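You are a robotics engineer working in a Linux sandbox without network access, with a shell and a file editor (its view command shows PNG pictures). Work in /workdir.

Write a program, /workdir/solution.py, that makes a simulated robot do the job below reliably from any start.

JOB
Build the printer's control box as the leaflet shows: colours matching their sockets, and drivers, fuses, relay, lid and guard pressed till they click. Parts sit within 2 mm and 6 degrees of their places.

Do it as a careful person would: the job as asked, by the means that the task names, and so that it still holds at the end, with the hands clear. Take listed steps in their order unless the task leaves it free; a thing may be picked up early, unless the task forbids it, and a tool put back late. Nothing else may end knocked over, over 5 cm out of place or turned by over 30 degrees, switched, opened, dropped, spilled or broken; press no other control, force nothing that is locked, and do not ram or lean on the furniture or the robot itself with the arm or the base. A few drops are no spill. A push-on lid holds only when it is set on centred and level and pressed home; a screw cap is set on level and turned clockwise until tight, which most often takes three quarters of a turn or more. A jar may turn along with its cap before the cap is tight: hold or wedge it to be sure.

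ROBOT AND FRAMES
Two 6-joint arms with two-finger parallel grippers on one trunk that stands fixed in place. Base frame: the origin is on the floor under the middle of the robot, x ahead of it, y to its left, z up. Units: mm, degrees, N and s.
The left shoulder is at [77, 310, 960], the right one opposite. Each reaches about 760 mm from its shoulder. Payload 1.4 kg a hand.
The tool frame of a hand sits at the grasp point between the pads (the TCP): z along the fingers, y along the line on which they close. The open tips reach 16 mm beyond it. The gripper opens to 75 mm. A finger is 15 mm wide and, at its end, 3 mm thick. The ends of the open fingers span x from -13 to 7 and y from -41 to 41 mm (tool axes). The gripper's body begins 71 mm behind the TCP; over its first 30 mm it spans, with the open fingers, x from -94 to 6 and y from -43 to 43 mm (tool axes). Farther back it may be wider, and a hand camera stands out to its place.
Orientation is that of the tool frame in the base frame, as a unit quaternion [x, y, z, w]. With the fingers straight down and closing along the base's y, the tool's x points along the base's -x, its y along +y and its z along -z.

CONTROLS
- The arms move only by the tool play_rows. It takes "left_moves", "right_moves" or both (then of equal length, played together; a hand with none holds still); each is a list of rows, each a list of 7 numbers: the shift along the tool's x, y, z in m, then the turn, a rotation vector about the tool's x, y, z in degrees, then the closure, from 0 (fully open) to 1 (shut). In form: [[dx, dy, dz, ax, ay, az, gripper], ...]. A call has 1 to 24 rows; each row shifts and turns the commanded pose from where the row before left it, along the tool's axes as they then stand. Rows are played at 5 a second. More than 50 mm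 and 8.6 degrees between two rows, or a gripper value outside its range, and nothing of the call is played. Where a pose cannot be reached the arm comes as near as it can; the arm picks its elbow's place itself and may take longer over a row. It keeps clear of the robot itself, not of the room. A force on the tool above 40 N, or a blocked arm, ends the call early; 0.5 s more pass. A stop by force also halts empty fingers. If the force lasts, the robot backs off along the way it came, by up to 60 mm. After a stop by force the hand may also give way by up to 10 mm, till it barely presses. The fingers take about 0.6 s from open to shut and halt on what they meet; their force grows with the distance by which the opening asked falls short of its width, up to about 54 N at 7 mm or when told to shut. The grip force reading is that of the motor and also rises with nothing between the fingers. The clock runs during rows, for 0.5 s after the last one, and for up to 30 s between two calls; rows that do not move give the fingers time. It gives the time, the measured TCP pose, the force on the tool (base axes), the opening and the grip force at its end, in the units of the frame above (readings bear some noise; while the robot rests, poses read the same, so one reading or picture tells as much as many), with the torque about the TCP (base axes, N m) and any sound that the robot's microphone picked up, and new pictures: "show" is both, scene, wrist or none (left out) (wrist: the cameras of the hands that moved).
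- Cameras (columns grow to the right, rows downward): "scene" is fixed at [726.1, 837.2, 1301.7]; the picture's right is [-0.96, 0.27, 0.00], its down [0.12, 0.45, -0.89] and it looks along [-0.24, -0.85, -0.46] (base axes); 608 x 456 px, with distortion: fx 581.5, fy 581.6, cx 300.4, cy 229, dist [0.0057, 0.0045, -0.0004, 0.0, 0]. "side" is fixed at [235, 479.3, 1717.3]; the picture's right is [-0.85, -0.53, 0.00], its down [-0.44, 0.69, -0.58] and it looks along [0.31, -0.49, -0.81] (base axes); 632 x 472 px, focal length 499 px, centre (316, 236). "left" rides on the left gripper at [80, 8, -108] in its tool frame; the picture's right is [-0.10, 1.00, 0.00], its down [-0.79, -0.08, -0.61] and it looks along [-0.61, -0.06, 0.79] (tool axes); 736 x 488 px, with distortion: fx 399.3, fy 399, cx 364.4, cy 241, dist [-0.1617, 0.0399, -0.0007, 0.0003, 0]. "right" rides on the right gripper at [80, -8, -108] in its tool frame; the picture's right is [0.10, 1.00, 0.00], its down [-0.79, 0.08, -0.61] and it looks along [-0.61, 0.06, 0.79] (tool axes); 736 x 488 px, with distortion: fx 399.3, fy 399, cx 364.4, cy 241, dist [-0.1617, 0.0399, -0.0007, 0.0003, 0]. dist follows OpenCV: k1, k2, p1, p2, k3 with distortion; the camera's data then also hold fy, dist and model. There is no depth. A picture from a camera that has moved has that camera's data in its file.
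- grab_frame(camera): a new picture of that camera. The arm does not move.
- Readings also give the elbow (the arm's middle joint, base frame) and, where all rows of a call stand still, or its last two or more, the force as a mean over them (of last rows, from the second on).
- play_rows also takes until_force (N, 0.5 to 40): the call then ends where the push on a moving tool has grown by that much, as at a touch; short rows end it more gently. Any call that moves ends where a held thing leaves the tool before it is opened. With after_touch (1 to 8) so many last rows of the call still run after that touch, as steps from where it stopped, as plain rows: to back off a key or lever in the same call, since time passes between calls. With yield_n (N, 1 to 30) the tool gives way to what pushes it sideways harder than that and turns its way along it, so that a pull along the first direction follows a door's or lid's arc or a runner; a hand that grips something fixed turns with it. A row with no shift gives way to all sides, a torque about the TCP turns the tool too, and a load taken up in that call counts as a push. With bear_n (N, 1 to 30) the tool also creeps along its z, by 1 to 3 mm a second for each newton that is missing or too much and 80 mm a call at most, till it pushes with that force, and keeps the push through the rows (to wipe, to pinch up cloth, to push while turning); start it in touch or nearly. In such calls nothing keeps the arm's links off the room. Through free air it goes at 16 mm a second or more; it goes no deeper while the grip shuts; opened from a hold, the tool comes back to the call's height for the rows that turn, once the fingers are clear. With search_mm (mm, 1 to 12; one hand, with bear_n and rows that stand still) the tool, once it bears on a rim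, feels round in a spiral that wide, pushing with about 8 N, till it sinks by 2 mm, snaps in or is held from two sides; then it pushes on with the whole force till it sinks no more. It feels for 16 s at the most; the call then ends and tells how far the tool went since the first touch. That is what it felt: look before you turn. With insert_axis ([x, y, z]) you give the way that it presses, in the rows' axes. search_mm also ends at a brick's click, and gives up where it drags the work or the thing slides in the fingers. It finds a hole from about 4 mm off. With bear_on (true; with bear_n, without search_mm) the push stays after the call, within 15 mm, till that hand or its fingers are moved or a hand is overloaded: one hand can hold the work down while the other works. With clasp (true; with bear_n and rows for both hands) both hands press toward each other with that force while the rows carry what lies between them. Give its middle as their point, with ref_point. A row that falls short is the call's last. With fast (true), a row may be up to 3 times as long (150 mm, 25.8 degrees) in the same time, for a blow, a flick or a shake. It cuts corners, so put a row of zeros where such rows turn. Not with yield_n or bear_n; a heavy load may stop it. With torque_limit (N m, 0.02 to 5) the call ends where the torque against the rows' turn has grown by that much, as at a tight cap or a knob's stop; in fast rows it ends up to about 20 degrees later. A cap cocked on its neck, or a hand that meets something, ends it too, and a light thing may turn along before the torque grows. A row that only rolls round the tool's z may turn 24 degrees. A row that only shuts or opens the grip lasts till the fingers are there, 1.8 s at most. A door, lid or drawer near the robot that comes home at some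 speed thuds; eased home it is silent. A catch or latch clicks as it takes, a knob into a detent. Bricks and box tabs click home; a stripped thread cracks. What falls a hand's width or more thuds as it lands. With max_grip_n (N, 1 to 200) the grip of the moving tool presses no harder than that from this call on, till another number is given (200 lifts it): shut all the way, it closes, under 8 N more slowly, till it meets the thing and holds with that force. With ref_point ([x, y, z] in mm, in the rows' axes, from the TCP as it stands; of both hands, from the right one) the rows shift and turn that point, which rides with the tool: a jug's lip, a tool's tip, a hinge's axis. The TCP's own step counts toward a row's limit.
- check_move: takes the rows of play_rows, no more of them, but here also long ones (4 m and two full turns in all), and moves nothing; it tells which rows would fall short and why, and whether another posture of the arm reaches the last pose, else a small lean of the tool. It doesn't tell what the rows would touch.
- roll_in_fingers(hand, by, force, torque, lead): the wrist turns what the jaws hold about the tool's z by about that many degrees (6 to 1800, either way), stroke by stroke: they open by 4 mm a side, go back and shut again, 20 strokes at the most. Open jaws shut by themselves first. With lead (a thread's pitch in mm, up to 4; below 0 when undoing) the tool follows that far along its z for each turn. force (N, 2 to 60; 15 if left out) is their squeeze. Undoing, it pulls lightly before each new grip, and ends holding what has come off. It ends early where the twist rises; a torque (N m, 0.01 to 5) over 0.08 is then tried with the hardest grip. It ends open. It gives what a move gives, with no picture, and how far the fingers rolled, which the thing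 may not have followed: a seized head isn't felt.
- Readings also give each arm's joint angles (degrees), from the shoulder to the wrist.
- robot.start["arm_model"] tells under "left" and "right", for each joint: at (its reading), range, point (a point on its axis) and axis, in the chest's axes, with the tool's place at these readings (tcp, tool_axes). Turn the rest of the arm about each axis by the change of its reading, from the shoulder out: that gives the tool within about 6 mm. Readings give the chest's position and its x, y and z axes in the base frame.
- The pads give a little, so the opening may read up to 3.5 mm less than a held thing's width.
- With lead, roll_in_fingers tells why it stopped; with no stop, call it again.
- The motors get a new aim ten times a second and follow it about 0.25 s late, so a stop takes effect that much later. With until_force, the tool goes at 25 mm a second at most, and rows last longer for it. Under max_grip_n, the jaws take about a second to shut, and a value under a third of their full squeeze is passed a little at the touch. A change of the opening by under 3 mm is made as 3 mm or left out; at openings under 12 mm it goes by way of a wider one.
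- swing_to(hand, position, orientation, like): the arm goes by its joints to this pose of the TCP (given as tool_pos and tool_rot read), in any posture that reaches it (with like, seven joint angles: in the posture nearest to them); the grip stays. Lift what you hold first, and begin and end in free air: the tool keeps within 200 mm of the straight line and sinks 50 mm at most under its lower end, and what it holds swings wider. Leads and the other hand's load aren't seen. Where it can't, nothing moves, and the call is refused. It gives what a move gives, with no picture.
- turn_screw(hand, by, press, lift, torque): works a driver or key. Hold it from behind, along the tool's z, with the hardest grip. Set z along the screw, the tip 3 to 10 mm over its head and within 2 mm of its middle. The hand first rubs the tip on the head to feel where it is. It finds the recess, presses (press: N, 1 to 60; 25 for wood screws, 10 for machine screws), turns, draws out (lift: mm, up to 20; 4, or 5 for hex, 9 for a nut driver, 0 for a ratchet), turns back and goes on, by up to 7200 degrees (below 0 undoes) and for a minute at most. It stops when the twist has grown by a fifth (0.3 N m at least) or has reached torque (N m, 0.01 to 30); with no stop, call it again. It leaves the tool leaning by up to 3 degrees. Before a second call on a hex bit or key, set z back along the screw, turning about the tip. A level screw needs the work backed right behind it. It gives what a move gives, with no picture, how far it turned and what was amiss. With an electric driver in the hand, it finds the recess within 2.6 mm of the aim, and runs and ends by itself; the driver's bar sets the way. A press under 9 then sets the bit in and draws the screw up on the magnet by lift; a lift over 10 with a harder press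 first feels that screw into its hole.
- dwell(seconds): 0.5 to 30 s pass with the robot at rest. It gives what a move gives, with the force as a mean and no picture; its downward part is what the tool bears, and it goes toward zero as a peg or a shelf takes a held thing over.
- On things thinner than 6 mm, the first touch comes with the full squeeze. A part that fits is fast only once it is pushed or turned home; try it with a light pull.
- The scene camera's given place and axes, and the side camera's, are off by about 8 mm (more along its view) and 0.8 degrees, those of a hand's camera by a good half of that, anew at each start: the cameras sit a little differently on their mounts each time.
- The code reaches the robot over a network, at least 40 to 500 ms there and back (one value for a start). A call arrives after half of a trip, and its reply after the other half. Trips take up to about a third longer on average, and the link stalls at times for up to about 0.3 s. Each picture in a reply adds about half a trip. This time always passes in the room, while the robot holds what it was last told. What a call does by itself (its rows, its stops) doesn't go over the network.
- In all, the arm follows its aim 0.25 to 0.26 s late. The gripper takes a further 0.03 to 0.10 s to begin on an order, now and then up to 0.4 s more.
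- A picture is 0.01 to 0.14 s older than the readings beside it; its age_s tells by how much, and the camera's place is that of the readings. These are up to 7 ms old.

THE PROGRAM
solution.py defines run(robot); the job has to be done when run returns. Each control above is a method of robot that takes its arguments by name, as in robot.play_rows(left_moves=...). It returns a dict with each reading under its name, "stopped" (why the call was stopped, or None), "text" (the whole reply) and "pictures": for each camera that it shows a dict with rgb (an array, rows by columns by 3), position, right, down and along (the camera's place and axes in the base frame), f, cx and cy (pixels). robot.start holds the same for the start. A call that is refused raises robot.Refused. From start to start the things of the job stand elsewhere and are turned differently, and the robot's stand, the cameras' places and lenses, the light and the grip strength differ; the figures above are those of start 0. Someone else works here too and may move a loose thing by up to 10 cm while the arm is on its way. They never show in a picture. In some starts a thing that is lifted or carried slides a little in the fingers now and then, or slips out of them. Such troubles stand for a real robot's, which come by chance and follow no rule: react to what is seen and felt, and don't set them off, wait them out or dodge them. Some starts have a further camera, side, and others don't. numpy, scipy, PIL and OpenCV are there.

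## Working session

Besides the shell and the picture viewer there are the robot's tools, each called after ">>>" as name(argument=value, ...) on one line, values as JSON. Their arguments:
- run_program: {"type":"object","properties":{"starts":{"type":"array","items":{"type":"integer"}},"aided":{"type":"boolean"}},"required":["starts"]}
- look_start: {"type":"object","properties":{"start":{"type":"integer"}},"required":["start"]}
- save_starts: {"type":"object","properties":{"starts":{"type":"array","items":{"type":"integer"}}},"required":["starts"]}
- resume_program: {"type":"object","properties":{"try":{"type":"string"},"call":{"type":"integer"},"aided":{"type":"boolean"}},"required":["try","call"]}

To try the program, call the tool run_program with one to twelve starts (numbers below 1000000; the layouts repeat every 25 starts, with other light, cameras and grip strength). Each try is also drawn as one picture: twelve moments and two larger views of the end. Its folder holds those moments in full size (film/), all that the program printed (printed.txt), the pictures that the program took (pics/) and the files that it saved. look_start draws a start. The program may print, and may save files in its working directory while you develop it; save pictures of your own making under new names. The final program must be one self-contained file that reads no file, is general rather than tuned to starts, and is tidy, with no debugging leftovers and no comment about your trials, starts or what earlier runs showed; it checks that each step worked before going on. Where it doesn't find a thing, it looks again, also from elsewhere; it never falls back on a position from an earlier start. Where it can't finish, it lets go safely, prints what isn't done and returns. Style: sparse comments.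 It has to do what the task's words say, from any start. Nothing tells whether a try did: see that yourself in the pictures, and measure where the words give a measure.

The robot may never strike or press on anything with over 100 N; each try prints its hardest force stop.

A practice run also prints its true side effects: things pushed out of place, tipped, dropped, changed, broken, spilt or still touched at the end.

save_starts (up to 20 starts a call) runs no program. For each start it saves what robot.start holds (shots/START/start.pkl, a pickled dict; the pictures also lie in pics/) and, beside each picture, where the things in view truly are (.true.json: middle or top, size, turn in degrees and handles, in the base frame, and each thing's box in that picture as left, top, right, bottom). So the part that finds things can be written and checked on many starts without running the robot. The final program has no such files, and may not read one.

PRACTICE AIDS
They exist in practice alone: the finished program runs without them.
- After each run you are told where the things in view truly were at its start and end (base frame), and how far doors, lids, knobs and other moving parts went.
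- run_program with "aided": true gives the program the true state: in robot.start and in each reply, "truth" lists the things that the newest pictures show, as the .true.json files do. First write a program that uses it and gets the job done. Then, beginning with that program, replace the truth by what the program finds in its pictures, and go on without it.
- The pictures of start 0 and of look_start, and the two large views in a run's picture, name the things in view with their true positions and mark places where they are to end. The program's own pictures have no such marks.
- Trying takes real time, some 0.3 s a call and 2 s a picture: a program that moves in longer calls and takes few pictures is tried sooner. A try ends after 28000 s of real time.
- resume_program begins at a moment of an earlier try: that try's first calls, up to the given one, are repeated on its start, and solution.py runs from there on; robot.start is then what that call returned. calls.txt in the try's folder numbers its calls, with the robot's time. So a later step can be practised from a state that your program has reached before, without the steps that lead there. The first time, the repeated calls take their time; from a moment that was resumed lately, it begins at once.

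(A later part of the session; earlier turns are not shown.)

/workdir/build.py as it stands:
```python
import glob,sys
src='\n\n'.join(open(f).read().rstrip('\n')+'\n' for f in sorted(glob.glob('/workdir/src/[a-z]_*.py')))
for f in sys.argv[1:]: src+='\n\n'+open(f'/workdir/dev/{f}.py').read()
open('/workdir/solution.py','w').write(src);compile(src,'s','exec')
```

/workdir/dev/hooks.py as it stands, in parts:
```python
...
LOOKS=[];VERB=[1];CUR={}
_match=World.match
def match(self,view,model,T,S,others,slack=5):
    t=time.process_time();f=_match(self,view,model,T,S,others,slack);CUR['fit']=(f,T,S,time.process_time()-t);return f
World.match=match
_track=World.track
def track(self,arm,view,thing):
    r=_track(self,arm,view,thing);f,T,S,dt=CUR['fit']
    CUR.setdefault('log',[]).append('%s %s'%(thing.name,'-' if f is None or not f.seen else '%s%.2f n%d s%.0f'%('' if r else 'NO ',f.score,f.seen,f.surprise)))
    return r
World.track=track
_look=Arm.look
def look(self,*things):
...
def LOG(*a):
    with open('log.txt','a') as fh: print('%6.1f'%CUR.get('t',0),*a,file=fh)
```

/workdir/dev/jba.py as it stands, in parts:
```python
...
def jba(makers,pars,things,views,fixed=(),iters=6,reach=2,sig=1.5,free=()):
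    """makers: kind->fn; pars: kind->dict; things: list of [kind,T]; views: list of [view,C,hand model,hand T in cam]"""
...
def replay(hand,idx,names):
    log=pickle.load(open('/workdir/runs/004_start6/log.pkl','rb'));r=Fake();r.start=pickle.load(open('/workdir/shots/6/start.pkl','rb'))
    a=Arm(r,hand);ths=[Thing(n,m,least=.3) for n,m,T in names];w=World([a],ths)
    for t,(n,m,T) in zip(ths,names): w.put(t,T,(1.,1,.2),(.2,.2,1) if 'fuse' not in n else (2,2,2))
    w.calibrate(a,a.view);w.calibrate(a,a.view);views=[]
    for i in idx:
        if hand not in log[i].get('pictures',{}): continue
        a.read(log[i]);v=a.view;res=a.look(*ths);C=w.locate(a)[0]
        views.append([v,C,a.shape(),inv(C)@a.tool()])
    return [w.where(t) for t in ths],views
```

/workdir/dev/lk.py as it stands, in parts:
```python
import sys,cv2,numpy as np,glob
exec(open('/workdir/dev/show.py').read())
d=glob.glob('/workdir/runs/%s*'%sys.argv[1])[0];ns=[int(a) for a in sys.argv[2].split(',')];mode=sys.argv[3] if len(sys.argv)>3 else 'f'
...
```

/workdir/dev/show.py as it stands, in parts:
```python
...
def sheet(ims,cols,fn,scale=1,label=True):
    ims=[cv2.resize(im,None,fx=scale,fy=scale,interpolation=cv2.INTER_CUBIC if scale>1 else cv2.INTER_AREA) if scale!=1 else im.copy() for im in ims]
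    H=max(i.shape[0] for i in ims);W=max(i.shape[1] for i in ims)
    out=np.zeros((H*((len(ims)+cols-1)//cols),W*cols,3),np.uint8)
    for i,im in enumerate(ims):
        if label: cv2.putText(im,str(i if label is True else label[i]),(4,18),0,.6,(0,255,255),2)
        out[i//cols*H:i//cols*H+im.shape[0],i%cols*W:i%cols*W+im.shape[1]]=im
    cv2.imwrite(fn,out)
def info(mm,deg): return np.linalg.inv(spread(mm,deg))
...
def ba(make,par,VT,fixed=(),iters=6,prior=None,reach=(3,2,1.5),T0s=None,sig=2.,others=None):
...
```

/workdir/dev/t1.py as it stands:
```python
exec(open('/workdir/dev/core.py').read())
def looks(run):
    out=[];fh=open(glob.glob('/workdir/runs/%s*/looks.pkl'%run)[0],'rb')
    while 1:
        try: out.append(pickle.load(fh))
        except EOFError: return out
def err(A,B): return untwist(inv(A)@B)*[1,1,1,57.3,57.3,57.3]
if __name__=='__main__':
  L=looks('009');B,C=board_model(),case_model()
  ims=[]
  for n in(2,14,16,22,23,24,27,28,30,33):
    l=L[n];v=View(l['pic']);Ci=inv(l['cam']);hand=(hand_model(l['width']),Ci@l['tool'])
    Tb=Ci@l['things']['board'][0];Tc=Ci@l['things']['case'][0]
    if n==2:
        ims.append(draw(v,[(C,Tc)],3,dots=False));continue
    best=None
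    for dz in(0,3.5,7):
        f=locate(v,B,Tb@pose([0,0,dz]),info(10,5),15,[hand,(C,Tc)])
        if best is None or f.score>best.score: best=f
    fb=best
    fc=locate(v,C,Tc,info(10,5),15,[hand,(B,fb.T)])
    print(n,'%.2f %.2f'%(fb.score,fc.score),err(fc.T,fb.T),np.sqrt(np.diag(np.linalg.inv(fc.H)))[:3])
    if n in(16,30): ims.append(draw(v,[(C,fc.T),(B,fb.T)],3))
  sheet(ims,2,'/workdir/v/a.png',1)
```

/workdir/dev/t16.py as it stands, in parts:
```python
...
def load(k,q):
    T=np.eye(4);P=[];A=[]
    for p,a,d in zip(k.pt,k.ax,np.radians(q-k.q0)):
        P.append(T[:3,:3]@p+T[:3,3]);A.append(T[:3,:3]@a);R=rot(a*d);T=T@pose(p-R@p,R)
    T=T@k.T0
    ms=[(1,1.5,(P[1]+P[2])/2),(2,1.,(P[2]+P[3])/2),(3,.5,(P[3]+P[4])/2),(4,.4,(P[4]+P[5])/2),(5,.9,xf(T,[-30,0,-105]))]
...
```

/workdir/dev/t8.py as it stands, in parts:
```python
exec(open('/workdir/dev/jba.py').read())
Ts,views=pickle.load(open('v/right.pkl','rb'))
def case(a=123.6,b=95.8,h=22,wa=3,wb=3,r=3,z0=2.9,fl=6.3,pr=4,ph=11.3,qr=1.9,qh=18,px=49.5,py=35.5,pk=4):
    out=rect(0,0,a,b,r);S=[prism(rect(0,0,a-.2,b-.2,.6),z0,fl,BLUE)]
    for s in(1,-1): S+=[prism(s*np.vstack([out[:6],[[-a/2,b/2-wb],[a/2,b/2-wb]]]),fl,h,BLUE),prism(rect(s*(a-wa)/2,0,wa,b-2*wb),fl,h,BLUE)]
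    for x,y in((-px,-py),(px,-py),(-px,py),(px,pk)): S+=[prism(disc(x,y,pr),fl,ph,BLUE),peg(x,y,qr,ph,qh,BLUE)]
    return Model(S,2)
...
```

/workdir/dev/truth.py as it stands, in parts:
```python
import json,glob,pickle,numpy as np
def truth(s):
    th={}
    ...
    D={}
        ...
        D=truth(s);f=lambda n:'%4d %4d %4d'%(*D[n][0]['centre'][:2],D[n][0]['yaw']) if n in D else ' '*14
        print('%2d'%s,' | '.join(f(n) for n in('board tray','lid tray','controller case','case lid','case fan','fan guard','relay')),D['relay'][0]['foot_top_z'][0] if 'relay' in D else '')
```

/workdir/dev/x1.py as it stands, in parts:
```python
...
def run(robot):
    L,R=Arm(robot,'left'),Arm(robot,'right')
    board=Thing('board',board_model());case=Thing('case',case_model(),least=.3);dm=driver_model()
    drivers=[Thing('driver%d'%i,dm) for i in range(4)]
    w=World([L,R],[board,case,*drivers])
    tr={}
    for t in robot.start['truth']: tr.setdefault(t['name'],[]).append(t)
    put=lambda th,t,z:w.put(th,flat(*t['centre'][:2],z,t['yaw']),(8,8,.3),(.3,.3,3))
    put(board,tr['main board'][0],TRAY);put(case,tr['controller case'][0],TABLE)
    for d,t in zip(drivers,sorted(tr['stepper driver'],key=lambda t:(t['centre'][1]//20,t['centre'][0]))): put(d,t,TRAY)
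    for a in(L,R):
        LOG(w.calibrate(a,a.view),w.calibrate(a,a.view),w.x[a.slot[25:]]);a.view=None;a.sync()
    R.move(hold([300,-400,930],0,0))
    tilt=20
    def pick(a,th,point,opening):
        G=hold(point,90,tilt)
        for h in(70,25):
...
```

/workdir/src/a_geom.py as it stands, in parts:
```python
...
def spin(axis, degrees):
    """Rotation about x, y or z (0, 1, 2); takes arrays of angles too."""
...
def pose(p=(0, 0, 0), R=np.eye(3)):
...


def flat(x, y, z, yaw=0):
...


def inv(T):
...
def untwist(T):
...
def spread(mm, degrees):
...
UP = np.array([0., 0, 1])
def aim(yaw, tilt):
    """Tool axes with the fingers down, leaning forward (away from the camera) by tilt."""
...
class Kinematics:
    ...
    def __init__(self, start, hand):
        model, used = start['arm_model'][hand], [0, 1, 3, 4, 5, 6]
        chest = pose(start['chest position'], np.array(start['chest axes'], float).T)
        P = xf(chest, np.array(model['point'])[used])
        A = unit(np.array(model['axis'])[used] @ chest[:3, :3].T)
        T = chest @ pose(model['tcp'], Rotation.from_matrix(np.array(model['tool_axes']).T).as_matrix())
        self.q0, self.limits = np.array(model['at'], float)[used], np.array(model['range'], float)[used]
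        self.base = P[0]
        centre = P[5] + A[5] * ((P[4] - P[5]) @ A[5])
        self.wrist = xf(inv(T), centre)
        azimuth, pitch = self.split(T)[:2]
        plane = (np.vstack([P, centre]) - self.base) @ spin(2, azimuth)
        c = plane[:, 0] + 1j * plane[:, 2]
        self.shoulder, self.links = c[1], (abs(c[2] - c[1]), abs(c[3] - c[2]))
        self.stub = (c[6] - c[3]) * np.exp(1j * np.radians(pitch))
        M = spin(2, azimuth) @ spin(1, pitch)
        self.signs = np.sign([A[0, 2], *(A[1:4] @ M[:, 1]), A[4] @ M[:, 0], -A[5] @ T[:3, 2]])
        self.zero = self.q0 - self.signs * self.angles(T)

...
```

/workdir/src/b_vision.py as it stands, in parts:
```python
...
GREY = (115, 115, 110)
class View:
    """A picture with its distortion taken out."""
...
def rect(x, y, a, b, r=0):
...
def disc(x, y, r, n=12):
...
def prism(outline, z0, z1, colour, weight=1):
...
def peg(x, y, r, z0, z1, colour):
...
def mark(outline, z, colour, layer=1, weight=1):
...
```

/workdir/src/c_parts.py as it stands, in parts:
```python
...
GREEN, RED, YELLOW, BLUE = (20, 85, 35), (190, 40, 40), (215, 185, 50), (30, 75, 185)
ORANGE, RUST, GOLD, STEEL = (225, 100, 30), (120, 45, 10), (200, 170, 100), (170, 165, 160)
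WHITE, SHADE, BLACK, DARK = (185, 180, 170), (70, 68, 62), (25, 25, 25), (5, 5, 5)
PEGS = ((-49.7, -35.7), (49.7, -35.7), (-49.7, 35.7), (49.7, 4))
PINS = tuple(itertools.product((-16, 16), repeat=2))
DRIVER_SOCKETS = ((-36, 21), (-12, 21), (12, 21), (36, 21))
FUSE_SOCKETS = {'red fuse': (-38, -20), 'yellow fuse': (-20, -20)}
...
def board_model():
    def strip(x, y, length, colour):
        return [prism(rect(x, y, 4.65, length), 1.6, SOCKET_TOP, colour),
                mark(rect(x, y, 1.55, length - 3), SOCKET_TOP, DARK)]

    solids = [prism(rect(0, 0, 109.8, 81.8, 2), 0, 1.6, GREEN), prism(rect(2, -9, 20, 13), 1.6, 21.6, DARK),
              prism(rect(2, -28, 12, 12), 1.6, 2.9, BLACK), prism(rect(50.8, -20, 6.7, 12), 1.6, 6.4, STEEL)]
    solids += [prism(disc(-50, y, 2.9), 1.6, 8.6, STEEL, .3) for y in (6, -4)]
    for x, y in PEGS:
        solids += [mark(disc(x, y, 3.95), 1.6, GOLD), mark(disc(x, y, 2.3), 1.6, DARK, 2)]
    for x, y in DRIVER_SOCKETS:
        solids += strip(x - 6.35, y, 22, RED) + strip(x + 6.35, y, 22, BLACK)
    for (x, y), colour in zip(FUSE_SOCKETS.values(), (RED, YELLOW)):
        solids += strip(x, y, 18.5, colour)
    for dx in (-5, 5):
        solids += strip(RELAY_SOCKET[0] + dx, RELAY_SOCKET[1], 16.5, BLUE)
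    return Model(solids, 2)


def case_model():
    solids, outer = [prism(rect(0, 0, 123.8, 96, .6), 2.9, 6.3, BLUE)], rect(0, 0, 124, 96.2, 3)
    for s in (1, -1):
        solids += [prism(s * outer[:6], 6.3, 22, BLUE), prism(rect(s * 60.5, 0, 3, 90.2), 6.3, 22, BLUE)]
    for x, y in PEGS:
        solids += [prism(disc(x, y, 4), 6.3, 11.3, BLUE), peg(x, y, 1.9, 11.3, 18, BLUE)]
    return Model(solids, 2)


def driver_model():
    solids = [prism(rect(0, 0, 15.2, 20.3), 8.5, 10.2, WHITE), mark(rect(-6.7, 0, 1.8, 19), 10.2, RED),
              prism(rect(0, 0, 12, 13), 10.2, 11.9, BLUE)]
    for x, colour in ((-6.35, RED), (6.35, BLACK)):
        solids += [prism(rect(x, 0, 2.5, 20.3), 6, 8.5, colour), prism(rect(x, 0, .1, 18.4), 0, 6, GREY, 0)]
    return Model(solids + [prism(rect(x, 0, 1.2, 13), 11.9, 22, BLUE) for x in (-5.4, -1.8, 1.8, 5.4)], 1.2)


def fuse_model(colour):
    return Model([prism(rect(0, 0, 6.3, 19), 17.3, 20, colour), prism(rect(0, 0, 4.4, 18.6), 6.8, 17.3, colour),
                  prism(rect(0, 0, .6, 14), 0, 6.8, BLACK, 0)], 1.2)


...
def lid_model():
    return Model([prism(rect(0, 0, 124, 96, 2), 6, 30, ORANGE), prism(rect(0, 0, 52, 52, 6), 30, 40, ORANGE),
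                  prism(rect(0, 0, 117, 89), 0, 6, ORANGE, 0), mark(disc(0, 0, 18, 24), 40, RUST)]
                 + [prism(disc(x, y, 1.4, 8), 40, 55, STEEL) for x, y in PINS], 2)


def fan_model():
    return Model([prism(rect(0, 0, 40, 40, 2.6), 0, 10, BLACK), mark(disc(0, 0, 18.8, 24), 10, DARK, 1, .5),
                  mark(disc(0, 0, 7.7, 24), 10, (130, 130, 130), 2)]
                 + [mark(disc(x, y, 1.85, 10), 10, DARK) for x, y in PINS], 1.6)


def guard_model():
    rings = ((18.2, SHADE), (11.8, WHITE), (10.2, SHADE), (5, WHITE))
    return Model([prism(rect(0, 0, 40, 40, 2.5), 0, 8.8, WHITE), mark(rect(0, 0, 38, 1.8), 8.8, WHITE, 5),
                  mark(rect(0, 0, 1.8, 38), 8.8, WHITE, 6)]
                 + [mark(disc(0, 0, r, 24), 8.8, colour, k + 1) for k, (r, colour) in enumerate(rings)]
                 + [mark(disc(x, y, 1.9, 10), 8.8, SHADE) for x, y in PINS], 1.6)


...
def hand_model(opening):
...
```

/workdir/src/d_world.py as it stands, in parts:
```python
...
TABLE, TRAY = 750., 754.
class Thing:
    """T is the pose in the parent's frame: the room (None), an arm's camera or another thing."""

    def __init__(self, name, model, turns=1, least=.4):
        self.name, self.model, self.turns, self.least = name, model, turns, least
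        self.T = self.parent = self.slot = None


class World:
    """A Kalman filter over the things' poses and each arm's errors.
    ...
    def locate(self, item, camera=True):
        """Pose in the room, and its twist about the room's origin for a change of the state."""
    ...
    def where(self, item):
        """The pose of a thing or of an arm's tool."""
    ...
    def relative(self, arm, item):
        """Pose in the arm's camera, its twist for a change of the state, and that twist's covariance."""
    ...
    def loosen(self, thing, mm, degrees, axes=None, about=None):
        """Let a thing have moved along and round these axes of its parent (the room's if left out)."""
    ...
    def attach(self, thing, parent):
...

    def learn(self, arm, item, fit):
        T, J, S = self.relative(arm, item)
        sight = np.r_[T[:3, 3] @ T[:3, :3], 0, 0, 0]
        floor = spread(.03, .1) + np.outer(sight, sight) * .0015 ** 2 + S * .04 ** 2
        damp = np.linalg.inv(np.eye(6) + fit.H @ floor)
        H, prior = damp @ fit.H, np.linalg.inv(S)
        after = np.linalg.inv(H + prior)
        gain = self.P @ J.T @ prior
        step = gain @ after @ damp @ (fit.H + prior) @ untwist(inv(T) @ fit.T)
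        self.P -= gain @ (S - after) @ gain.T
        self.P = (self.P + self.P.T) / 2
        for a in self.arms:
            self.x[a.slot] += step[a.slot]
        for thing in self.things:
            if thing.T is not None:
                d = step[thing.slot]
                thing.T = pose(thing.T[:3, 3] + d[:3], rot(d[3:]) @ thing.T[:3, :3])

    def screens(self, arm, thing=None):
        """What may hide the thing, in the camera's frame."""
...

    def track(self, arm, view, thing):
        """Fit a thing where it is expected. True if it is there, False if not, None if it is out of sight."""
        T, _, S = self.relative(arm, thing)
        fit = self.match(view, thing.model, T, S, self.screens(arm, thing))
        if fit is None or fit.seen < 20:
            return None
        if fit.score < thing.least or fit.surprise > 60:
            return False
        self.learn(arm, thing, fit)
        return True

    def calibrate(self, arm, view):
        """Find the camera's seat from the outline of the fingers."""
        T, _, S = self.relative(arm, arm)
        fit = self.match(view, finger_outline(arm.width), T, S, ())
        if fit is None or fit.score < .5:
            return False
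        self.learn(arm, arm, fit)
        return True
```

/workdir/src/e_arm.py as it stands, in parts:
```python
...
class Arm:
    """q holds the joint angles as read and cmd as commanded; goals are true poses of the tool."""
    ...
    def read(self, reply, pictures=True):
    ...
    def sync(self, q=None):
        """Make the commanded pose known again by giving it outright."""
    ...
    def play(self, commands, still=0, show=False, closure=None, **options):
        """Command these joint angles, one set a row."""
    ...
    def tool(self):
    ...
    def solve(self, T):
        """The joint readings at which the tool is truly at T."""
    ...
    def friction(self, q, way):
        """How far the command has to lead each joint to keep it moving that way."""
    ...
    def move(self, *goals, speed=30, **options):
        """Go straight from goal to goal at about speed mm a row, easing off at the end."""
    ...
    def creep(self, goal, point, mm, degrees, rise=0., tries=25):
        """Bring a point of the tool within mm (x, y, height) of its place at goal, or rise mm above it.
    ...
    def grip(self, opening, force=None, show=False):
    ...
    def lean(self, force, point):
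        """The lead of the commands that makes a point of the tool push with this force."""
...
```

View /workdir/v/a.png

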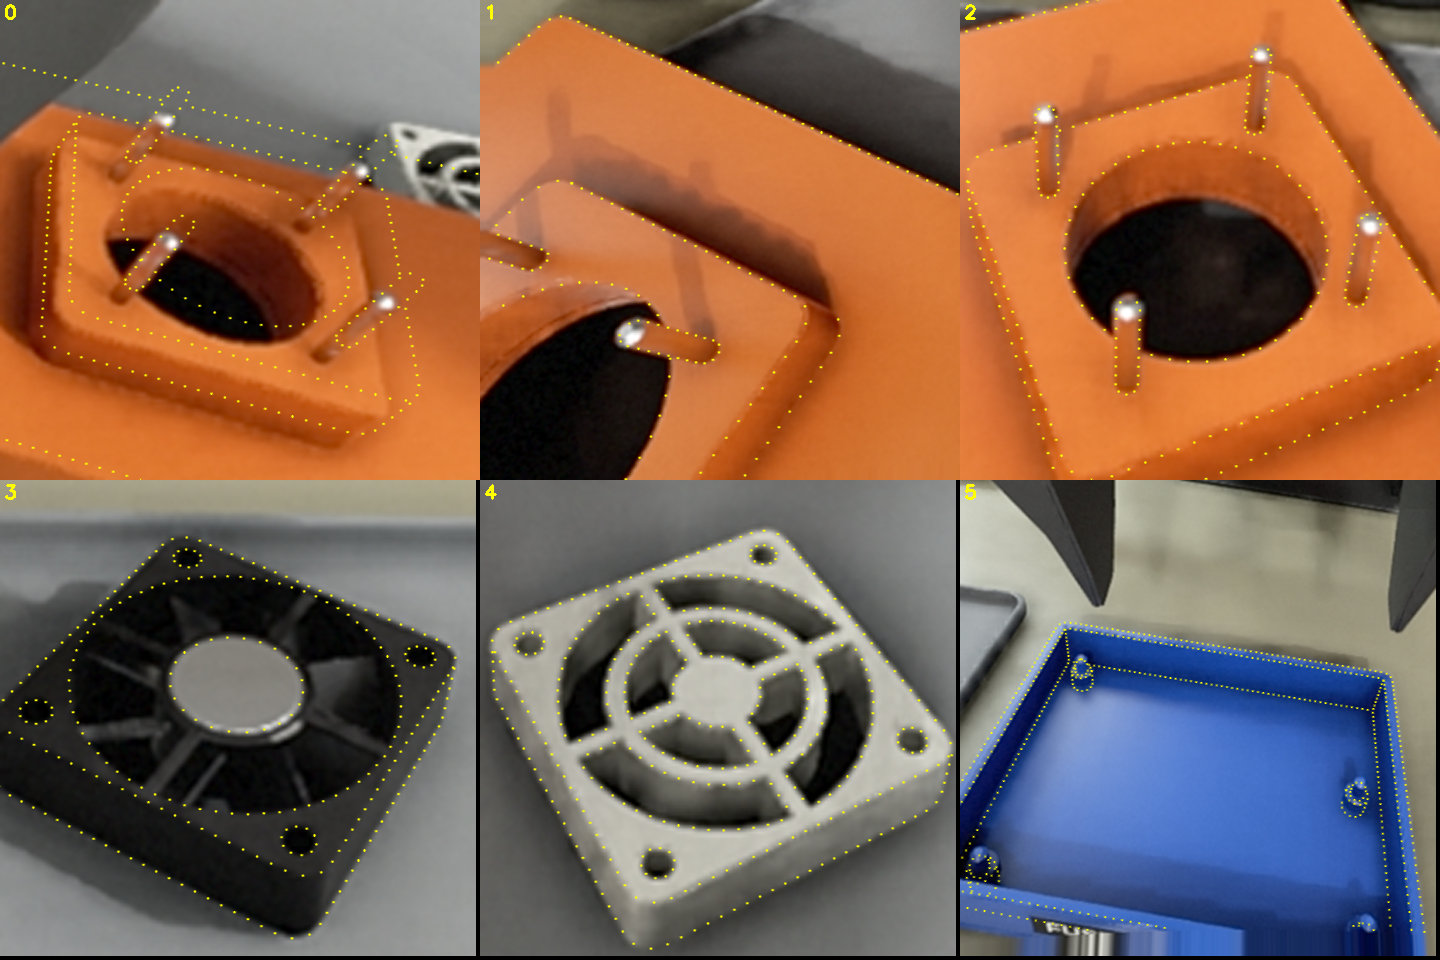

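```bash
cd /workdir && python - <<'E'
s=open('src/c_parts.py').read()
R=[("PEGS = ((-49.7, -35.7), (49.7, -35.7), (-49.7, 35.7), (49.7, 4))","PEGS = ((-49.5, -35.5), (49.5, -35.5), (-49.5, 35.5), (49.5, 4))"),
("109.8, 81.8, 2","109.55, 81.6, 2"),("prism(rect(2, -9, 20, 13), 1.6, 21.6, DARK)","prism(rect(2, -9, 20, 12.9), 1.6, 21.3, DARK)"),("1.55, length - 3","1.5, length - 3.1"),
("8.5, 10.2, WHITE), mark(rect(-6.7, 0, 1.8, 19), 10.2, RED)","8.6, 10.4, WHITE), mark(rect(-6.75, 0, 1.7, 19), 10.4, RED)"),
("prism(rect(0, 0, 12, 13), 10.2, 11.9, BLUE)","prism(rect(0, 0, 11.95, 12.85), 10.4, 12.4, BLUE)"),
("6, 8.5, colour), prism(rect(x, 0, .1, 18.4), 0, 6, GREY, 0)","6.15, 8.6, colour), prism(rect(x, 0, .1, 18.4), 0, 6.15, GREY, 0)"),
("prism(rect(x, 0, 1.2, 13), 11.9, 22, BLUE)","prism(rect(x, 0, 1.15, 12.85), 12.4, 22.1, BLUE)"),
("prism(rect(0, 0, 6.3, 19), 17.3, 20, colour), prism(rect(0, 0, 4.4, 18.6), 6.8, 17.3, colour)","prism(rect(0, 0, 6.3, 18.85), 16.9, 19.5, colour), prism(rect(0, 0, 4.25, 18.85), 6.65, 16.9, colour)"),
("rect(0, 0, .6, 14), 0, 6.8,","rect(0, 0, .6, 14), 0, 6.65,"),
("""prism(rect(0, 0, 124, 96, 2), 6, 30, ORANGE), prism(rect(0, 0, 52, 52, 6), 30, 40, ORANGE),
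                  prism(rect(0, 0, 117, 89), 0, 6, ORANGE, 0), mark(disc(0, 0, 18, 24), 40, RUST)]
                 + [prism(disc(x, y, 1.4, 8), 40, 55, STEEL) for x, y in PINS]""","""prism(rect(0, 0, 124, 96, 2.5), 5, 29, ORANGE), prism(rect(0, 0, 52, 52, 3.5), 29, 38.9, ORANGE),
                  prism(rect(0, 0, 117, 89), 0, 5, ORANGE, 0), mark(disc(0, 0, 18, 24), 38.9, RUST)]
                 + [peg(x, y, 1.4, 38.9, 55.5, STEEL) for x, y in PINS]"""),
("40, 40, 2.6), 0, 10, BLACK)","40, 40, 2.6), .3, 10, BLACK)"),("disc(0, 0, 7.7, 24)","disc(0, 0, 7.6, 24)"),("1.85, 10), 10","1.8, 10), 10"),
("((18.2, SHADE), (11.8, WHITE), (10.2, SHADE), (5, WHITE))","((18, SHADE), (12.5, WHITE), (10.5, SHADE), (5, WHITE))"),
("40, 40, 2.5), 0, 8.8, WHITE)","40, 40, 2.6), .3, 8.7, WHITE)"),("38, 1.8)","38, 2)"),("1.8, 38)","2, 38)"),("8.8","8.7"),("disc(x, y, 1.9, 10)","disc(x, y, 1.75, 10)")]
for a,b in R:
    assert a in s,a
    s=s.replace(a,b)
open('src/c_parts.py','w').write(s)
E
cat > dev/t9.py <<'E'
exec(open('/workdir/dev/jba.py').read())
Ts,views=pickle.load(open('v/right.pkl','rb'));C0=case_model();B=board_model()
src=open('dev/t8.py').read();exec(src[src.index('def case'):src.index('def lid')])
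VT=[];O=[]
for v,C,hm,hT in views[:10]:
    T=inv(C)@Ts[0];o=[(hm,hT)]
    fs=[locate(v,C0,T@pose([0,0,dz],spin(0,a)),info(10,5),20,o,scales=(.97,.985,1,1.015,1.03)) for dz in(0,) for a in(-2,0,2)]
    f=max(fs,key=lambda f:f.score);print(np.array([g.score for g in fs]),err(T,f.T));VT.append((v,f.T));O.append(o)
L=looks('009');Bs=[]
for n in(14,16,22,24,30):
    l=L[n];v=View(l['pic']);Ci=inv(l['cam']);hand=(hand_model(l['width']),Ci@l['tool'])
    Tb=Ci@l['things']['board'][0];Tc=Ci@l['things']['case'][0]
    fb=max((locate(v,B,Tb@pose([0,0,dz]),info(10,5),15,[hand,(C0,Tc)]) for dz in((0,) if n<16 else(0,3.5,7))),key=lambda f:f.score)
    o=[hand,(B,fb.T)];fc=locate(v,C0,Tc,info(10,5),15,o,scales=(.985,1,1.015));VT.append((v,fc.T));O.append(o);Bs.append(fb)
import inspect
par={n:p.default for n,p in inspect.signature(case).parameters.items()};par['a']=123.8
par,VT=ba(case,par,VT,fixed=('a','h'),others=O,iters=8)
for (v,T),fb in zip(VT[10:],Bs): print(err(T,fb.T))
E
python dev/t9.py
```

```text
[0.7 0.7 0.7] [-0.73  2.67  0.17 -0.33 -0.18 -0.15]
[0.69 0.69 0.69] [-0.82  2.98 -0.1  -0.   -0.16 -0.16]
[0.62 0.62 0.51] [-0.78  2.42  0.01 -0.15 -0.3  -0.35]
[0.78 0.78 0.78] [-0.61  2.37 -0.22  0.23 -0.03 -0.36]
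[0.64 0.64 0.58] [-0.38  1.96  0.46 -0.39 -0.26 -0.43]
[0.74 0.73 0.73] [-0.53  2.25  0.09  0.12 -0.33 -0.37]
[0.68 0.68 0.68] [-0.34  2.21  0.14  0.12 -0.03 -0.37]
[0.7 0.7 0.7] [-1.03  2.35  0.1  -0.18 -0.22 -0.21]
[0.65 0.64 0.65] [-1.37  2.29  0.36 -0.16 -0.01 -0.09]
[0.74 0.74 0.74] [-1.21  2.4   0.13  0.08  0.08 -0.08]
scores [0.7  0.73 0.64 0.8  0.66 0.76 0.7  0.73 0.67 0.76 0.72 0.74 0.76 0.7  0.72] rms 0.1808850759923032
a=123.80, b=95.88, h=22.00, wa=3.08, wb=2.98, r=2.87, z0=2.69, fl=6.56, pr=3.91, ph=10.99, qr=1.84, qh=18.40, px=49.80, py=35.78, pk=3.84
[ 0.41  2.13 18.23 -0.05  0.05  0.07]
[ 0.31  2.12 17.97 -0.2  -0.02 -0.05]
[ 0.36  1.88 18.01  0.04  0.08  0.01]
[ 0.07 -0.18 11.91 -0.28  0.05 -0.15]
[ 0.1  -0.1  11.79 -0.26 -0.01 -0.17]
```

```bash
cd /workdir && python - <<'E'
s=open('src/c_parts.py').read()
for a,b in [("prism(rect(0, 0, 123.8, 96, .6), 2.9, 6.3, BLUE)], rect(0, 0, 124, 96.2, 3)","prism(rect(0, 0, 123.6, 95.7, .6), 2.7, 6.5, BLUE)], rect(0, 0, 123.8, 95.9, 3)"),
("prism(s * outer[:6], 6.3, 22, BLUE), prism(rect(s * 60.5, 0, 3, 90.2), 6.3, 22, BLUE)","prism(s * outer[:6], 6.5, 22, BLUE), prism(rect(s * 60.4, 0, 3, 89.9), 6.5, 22, BLUE)"),
("prism(disc(x, y, 4), 6.3, 11.3, BLUE), peg(x, y, 1.9, 11.3, 18, BLUE)","prism(disc(x, y, 3.9), 6.5, 11.2, BLUE), peg(x, y, 1.85, 11.2, 18.3, BLUE)")]:
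    assert a in s;s=s.replace(a,b)
open('src/c_parts.py','w').write(s)
import cv2,sys,numpy as np
exec(open('dev/show.py').read())
sheet([cv2.imread(f'shots/{s}/pics/000_scene.png')[120:,100:500] for s in range(25)],7,'v/a.png',.68)
sys.path.insert(0,'dev')
from truth import truth
for n in('case lid','case fan','fan guard','main board'):
    print(n,[int(truth(s)[n][0]['foot_top_z'][0]-750) for s in range(25) if n in truth(s)])
import pickle
st=pickle.load(open('shots/6/start.pkl','rb'));print(st['arm_model']['left']['range'],st['arm_model']['right']['range'],st.keys())
E
```

```text
case lid [4, 4, 4, 4, 4, 4, 4, 4, 4, 4, 4, 4, 4, 4, 4, 4, 4, 4, 4, 4, 4, 4, 4, 4, 4]
case fan [4, 4, 4, 4, 4, 4, 4, 4, 4, 0, 4, 4, 4, 4, 4, 0, 4, 4, 4, 4, 4, 4, 4, 4, 4]
fan guard [4, 0, 4, 4, 4, 4, 4, 4, 4, 4, 4, 4, 4, 4, 4, 4, 4, 4, 4, 4, 4, 4, 4, 4, 4]
main board [4, 4, 4, 4, 4, 4, 4, 4, 4, 4, 4, 4, 4, 4, 4, 4, 4, 4, 4, 4, 4, 4, 4, 4, 4]
[[-148.0, 173.0], [-88.0, 118.0], [0.0, 0.0], [2.0, 175.0], [-88.0, 88.0], [2.0, 178.0], [-118.0, 118.0]] [[-148.0, 173.0], [-88.0, 118.0], [0.0, 0.0], [2.0, 175.0], [-88.0, 88.0], [2.0, 178.0], [-118.0, 118.0]] dict_keys(['stopped', 'text', 'time', 'left_tool_pos', 'left_tool_rot', 'left_ft_force', 'left_moment', 'left_grip_width', 'left_grasp_force', 'left_joint angles', 'left_elbow', 'right_tool_pos', 'right_tool_rot', 'right_ft_force', 'right_moment', 'right_grip_width', 'right_grasp_force', 'right_joint angles', 'right_elbow', 'chest position', 'chest axes', 'pictures', 'arm_model'])
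```

View /workdir/v/a.png

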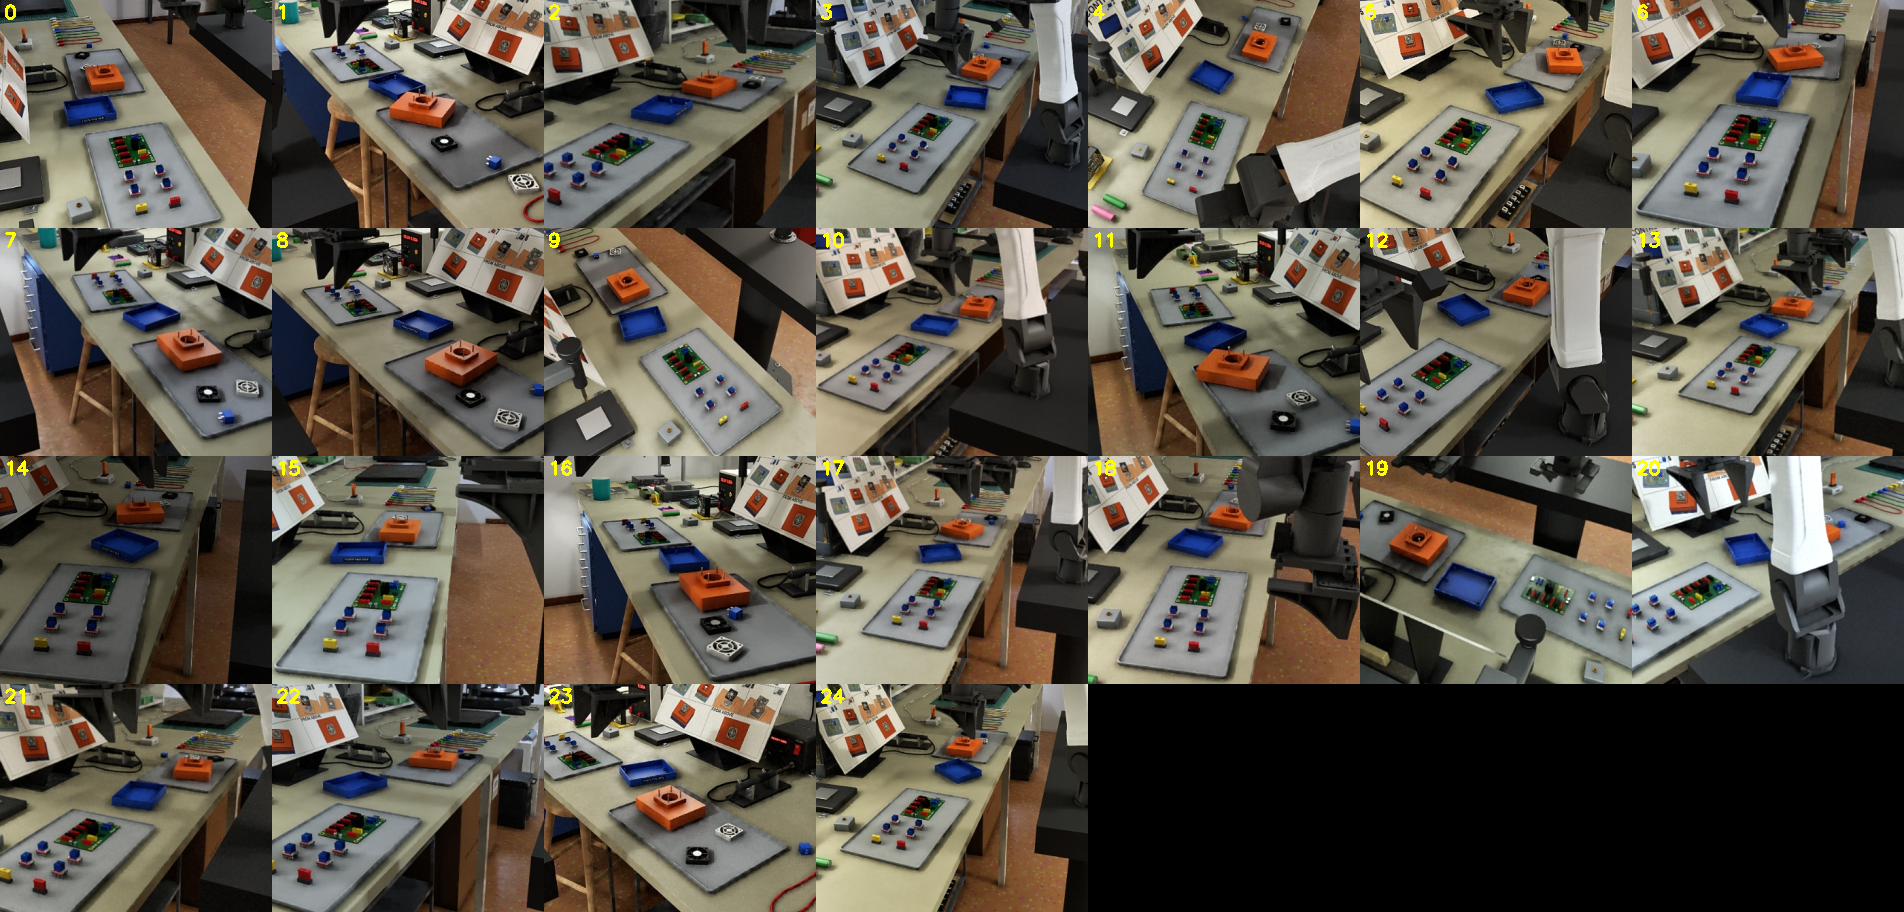

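```bash
cd /workdir && python - <<'E'
s=open('src/d_world.py').read()
a=s.index('    def track(');b=s.index('    def calibrate(')
s=s[:a]+'''    def track(self, arm, view, thing):
        """Fit a thing where it is expected. True if it is there, False if not, None if it is out of sight."""
        others, before, found = self.screens(arm, thing), self.P, []
        for mm, degrees in ((0, 0), (2, 1.5), (5, 4)):
            self.P = before.copy()
            self.loosen(thing, mm, degrees)
            T, _, S = self.relative(arm, thing)
            fit = self.match(view, thing.model, T, S, others)
            if fit is None or fit.seen < 30:
                break
            found.append((fit.score - .015 * mm - .005 * max(0, fit.surprise - 20), fit, self.P))
            if max(f[0] for f in found) > thing.least + .08:
                break
        self.P = before
        if not found:
            return None
        merit, fit, P = max(found, key=lambda f: f[0])
        if merit < thing.least:
            return False
        self.P = P
        self.learn(arm, thing, fit, thing.model.half.max())
        return True

'''+s[b:]
s=s.replace("def learn(self, arm, item, fit):","def learn(self, arm, item, fit, size):").replace("np.outer(sight, sight) * .0015 ** 2","np.outer(sight, sight) * (.12 / size) ** 2").replace("self.learn(arm, arm, fit)","self.learn(arm, arm, fit, 60)")
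s=s.replace("floor = spread(.03, .1)","floor = spread(.03, 8 / size)")
s=s.replace("least=.4","least=.48")
s=s.replace('''    def learn(''','''    def strain(self, arm, force):
        """Under a load the joints give by more than they read."""
        i = arm.slot[18:24]
        self.P[i, i] += (force * np.array([.01, .02, .02, .03, .03, .02])) ** 2

    def learn(''')
open('src/d_world.py','w').write(s)
s=open('dev/hooks.py').read()
a=s.index('_match=World.match');b=s.index('_look=Arm.look')
s=s[:a]+'''_match=World.match
def match(self,view,model,T,S,others,slack=5):
    f=_match(self,view,model,T,S,others,slack);CUR.setdefault('fits',[]).append(f);return f
World.match=match
_track=World.track
def track(self,arm,view,thing):
    CUR['fits']=[];r=_track(self,arm,view,thing)
    CUR.setdefault('log',[]).append('%s %s'%(thing.name,'-' if r is None else ('' if r else 'NO ')+'/'.join('%.2f,s%.0f'%(f.score,f.surprise) for f in CUR['fits'] if f is not None and f.seen)+' n%d'%CUR['fits'][0].seen))
    return r
World.track=track
'''+s[b:]
open('dev/hooks.py','w').write(s)
E
cat > dev/x2.py <<'E'
PINCH=np.array([-1.,0,12])
def hold(point,yaw,tilt):
    R=aim(yaw,tilt);return pose(np.array(point)-R@PINCH,R)
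def up(T,h): return pose([0,0,h])@T
def err(A,B): return untwist(inv(A)@B)*[1,1,1,57.3,57.3,57.3]
def run(robot):
    L,R=Arm(robot,'left'),Arm(robot,'right')
    board=Thing('board',board_model());case=Thing('case',case_model());dm=driver_model()
    drivers=[Thing('driver%d'%i,dm) for i in range(4)];fuses=[Thing('red fuse',fuse_model(RED)),Thing('yellow fuse',fuse_model(YELLOW))]
    w=World([L,R],[board,case,*drivers,*fuses])
    tr={}
    for t in robot.start['truth']: tr.setdefault(t['name'],[]).append(t)
    put=lambda th,t,z:w.put(th,flat(*t['centre'][:2],z,t['yaw']),(8,8,.3),(.3,.3,3))
    put(board,tr['main board'][0],TRAY);put(case,tr['controller case'][0],TABLE)
    for d,t in zip(drivers,sorted(tr['stepper driver'],key=lambda t:(t['centre'][1]//20,t['centre'][0]))): put(d,t,TRAY)
    for d,t in zip(fuses,sorted(tr['blade fuse'],key=lambda t:t['centre'][0])): put(d,t,TRAY-.5);w.loosen(d,0,1.5)
    for a in(L,R):
        LOG(w.calibrate(a,a.view),w.calibrate(a,a.view),w.x[a.slot[25:]]);a.view=None;a.sync()
    R.move(hold([300,-400,930],0,0))
    tilt=12
    def pick(a,th,point,opening,near=()):
        G=hold(point,90,tilt)
        for h in(70,25):
            a.move(up(w.where(th)@G,h)@pose([0,0,-.4*h]),show=True,closure=1-(75 if h>50 else opening)/75);a.look(th,*near)
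        a.move(up(w.where(th)@G,3),speed=8,show=True);a.look(th,*near)
        t=CUR['t'];ok=a.creep(w.where(th)@G,PINCH,(1,.5,.8),(1,1.5,1.5));LOG('creep',ok,CUR['t']-t,err(w.where(th)@G,a.tool()))
        a.grip(0,40,True);LOG('width',a.width)
        w.attach(th,a);w.loosen(th,(.5,.7,.2),(1.5,1,1.5));a.look(th)
        LOG('in hand',err(inv(G),inv(a.tool())@w.where(th)))
        a.move(up(a.tool(),35),speed=10,show=True);w.loosen(th,.2,.5);a.look(th)
        LOG('in hand',err(inv(G),inv(a.tool())@w.where(th)))
    def seat(a,th,base,S,touch,forces,off=(0,0)):
        def goal(h=0): return up(w.where(base)@S@pose([*off,0]),h)@inv(inv(a.tool())@w.where(th))
        def pt(): return (inv(a.tool())@w.where(th))[:3,3]
        def rel(): return err(w.where(base)@S,w.where(th))
        for h in(touch+30,touch+9):
            a.move(goal(h),speed=20,show=True);w.loosen(th,.05,.1);a.look(base,th);LOG('hover',rel())
        for i in range(3):
            t=CUR['t'];ok=a.creep(goal(touch),pt(),(.2,.2,1),(1,1,.5),rise=2.5);r=rel();a.look(base,th);LOG('creep',ok,CUR['t']-t,r,'->',rel())
            if np.abs(r-rel())[:2].max()<.15: break
        for d in(1,3.5):
            dq=np.eye(6)[1]*(rel()[2]-touch+d)/6.5
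            a.play([a.q+a.friction(a.q,np.sign(dq))+dq*k for k in(.3,.6,1,1)],2,True);r=rel();w.loosen(base,(.3,.3,0),(0,0,.3));w.loosen(th,.1,.5);a.look(base,th);LOG('touch',r,'->',rel(),a.force)
        for F in forces:
            way=np.sign(a.solve(up(a.tool(),-3))-a.q)*[0,1,1,1,0,0]
            c=a.q+a.lean(-UP*F,pt())+a.friction(a.q,way)*.7
            a.play([(a.cmd+c)/2,c],3);LOG('press',F,rel(),a.force,a.width)
            if rel()[2]<.3 and F>4 and a.sounds: break
        w.strain(a,F);w.loosen(base,(1,1,0),(0,0,1));w.loosen(th,.4,1);a.look(base,th);LOG('pressed',rel());a.sounds=[]
        a.play([(a.cmd+a.q)/2,a.q],2);w.strain(a,F)
    try:
        L.move(up(w.where(board)@hold([2,-9,17],90,0),130),show=True);L.look(board,case,*drivers,*fuses)
        L.move(up(w.where(case)@hold([0,0,0],60,10),130),show=True);L.look(board,case)
        pick(L,board,[2,-9,17],36,drivers)
        S=flat(0,-.1,11.85)
        seat(L,board,case,S,6.3,(2,5))
        L.grip(34);w.attach(board,case);w.loosen(board,.5,.5);L.move(up(L.tool(),50),speed=12,show=True);L.look(case,board);LOG('board',err(w.where(case),w.where(board)))
        w.attach(board,None);w.attach(case,board)
        jobs=[(d,flat(x,y,2.95),[0,0,17],30,6.15,21,o) for d,(x,y),o in zip(drivers,DRIVER_SOCKETS,((0,0),(0,.8),(.7,0),(0,-1.3)))]
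        jobs+=[(d,flat(*FUSE_SOCKETS[d.name],2.45),[0,0,16],25,6.65,14,(0,0)) for d in fuses]
        for d,S,p,op,touch,op2,off in jobs:
            pick(L,d,p,op,[t for t in drivers+fuses if t.parent is None and t is not d])
            seat(L,d,board,S,touch,(3,6,9,12,16,20,24),off)
            L.grip(op2);w.attach(d,board);L.move(up(L.tool(),35),speed=8,show=True);w.loosen(d,.5,1);w.loosen(board,(1,1,0),(0,0,1));L.look(board,d);LOG('after',err(w.where(board)@S,w.where(d)))
    except Trouble as e: LOG('TROUBLE',e)
E
python build.py show hooks x2
```

```text
(no output)
```

>>> run_program(starts=[6], aided=true)

```text
start 6: the program ran to its end; ended at 339 s after 179 calls; force stops 0; side effects: cb driver2 is still touched; picture: runs/010_start6/film.png
truly, at the start (base frame, mm): controller case middle [411.0, -39.0, 761.0], turned -89.0 degrees; main board middle [387.0, 133.0, 765.0], turned -88.0 degrees; case fan middle [334.0, -430.0, 759.0], turned 150.0 degrees; stepper driver middle [347.0, 271.0, 765.0], turned -88.0 degrees; stepper driver middle [348.0, 229.0, 765.0], turned -88.0 degrees; stepper driver middle [412.0, 274.0, 765.0], turned -88.0 degrees; stepper driver middle [413.0, 232.0, 765.0], turned -88.0 degrees; blade fuse middle [345.0, 319.0, 764.0], turned -88.0 degrees; blade fuse middle [410.0, 321.0, 764.0], turned -88.0 degrees; relay middle [483.0, -507.0, 758.0], turned 98.0 degrees; case lid middle [384.0, -217.0, 781.0], turned 33.0 degrees; fan guard middle [361.0, -335.0, 758.0], turned -51.0 degrees; board tray middle [379.0, 210.0, 755.0], turned -88.0 degrees; lid tray middle [370.0, -301.0, 754.0], turned -86.0 degrees; brass insert middle [530.0, 290.0, 772.0], slid to 0.0 (shut 0.0, open 3.0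); sensor block middle [530.0, 290.0, 761.0], turned -82.0 degrees
truly, at the end (base frame, mm): controller case middle [410.0, -40.0, 761.0], turned -89.0 degrees; main board middle [410.0, -39.0, 772.0], turned -89.0 degrees; case fan middle [334.0, -430.0, 759.0], turned 150.0 degrees; stepper driver middle [431.0, -51.0, 776.0], turned -89.0 degrees; stepper driver middle [430.0, -3.0, 776.0], turned -89.0 degrees; stepper driver middle [413.0, 273.0, 804.0], turned -88.0 degrees; stepper driver middle [431.0, -27.0, 776.0], turned -89.0 degrees; blade fuse middle [345.0, 319.0, 764.0], turned -88.0 degrees; blade fuse middle [410.0, 321.0, 764.0], turned -88.0 degrees; relay middle [483.0, -507.0, 758.0], turned 98.0 degrees; case lid middle [384.0, -217.0, 781.0], turned 33.0 degrees; fan guard middle [361.0, -335.0, 758.0], turned -51.0 degrees; board tray middle [379.0, 210.0, 755.0], turned -88.0 degrees; brass insert middle [530.0, 290.0, 772.0], slid to 0.0 (shut 0.0, open 3.0); sensor block middle [530.0, 290.0, 761.0], turned -82.0 degrees; battery cell middle [510.0, 440.0, 759.0], turned 0.0 degrees
truly, parts that move: brass insert slides from 0 (shut) to 3 (open) mm: 0 at the start, 0 to 0 on the way, 0 at the end
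```

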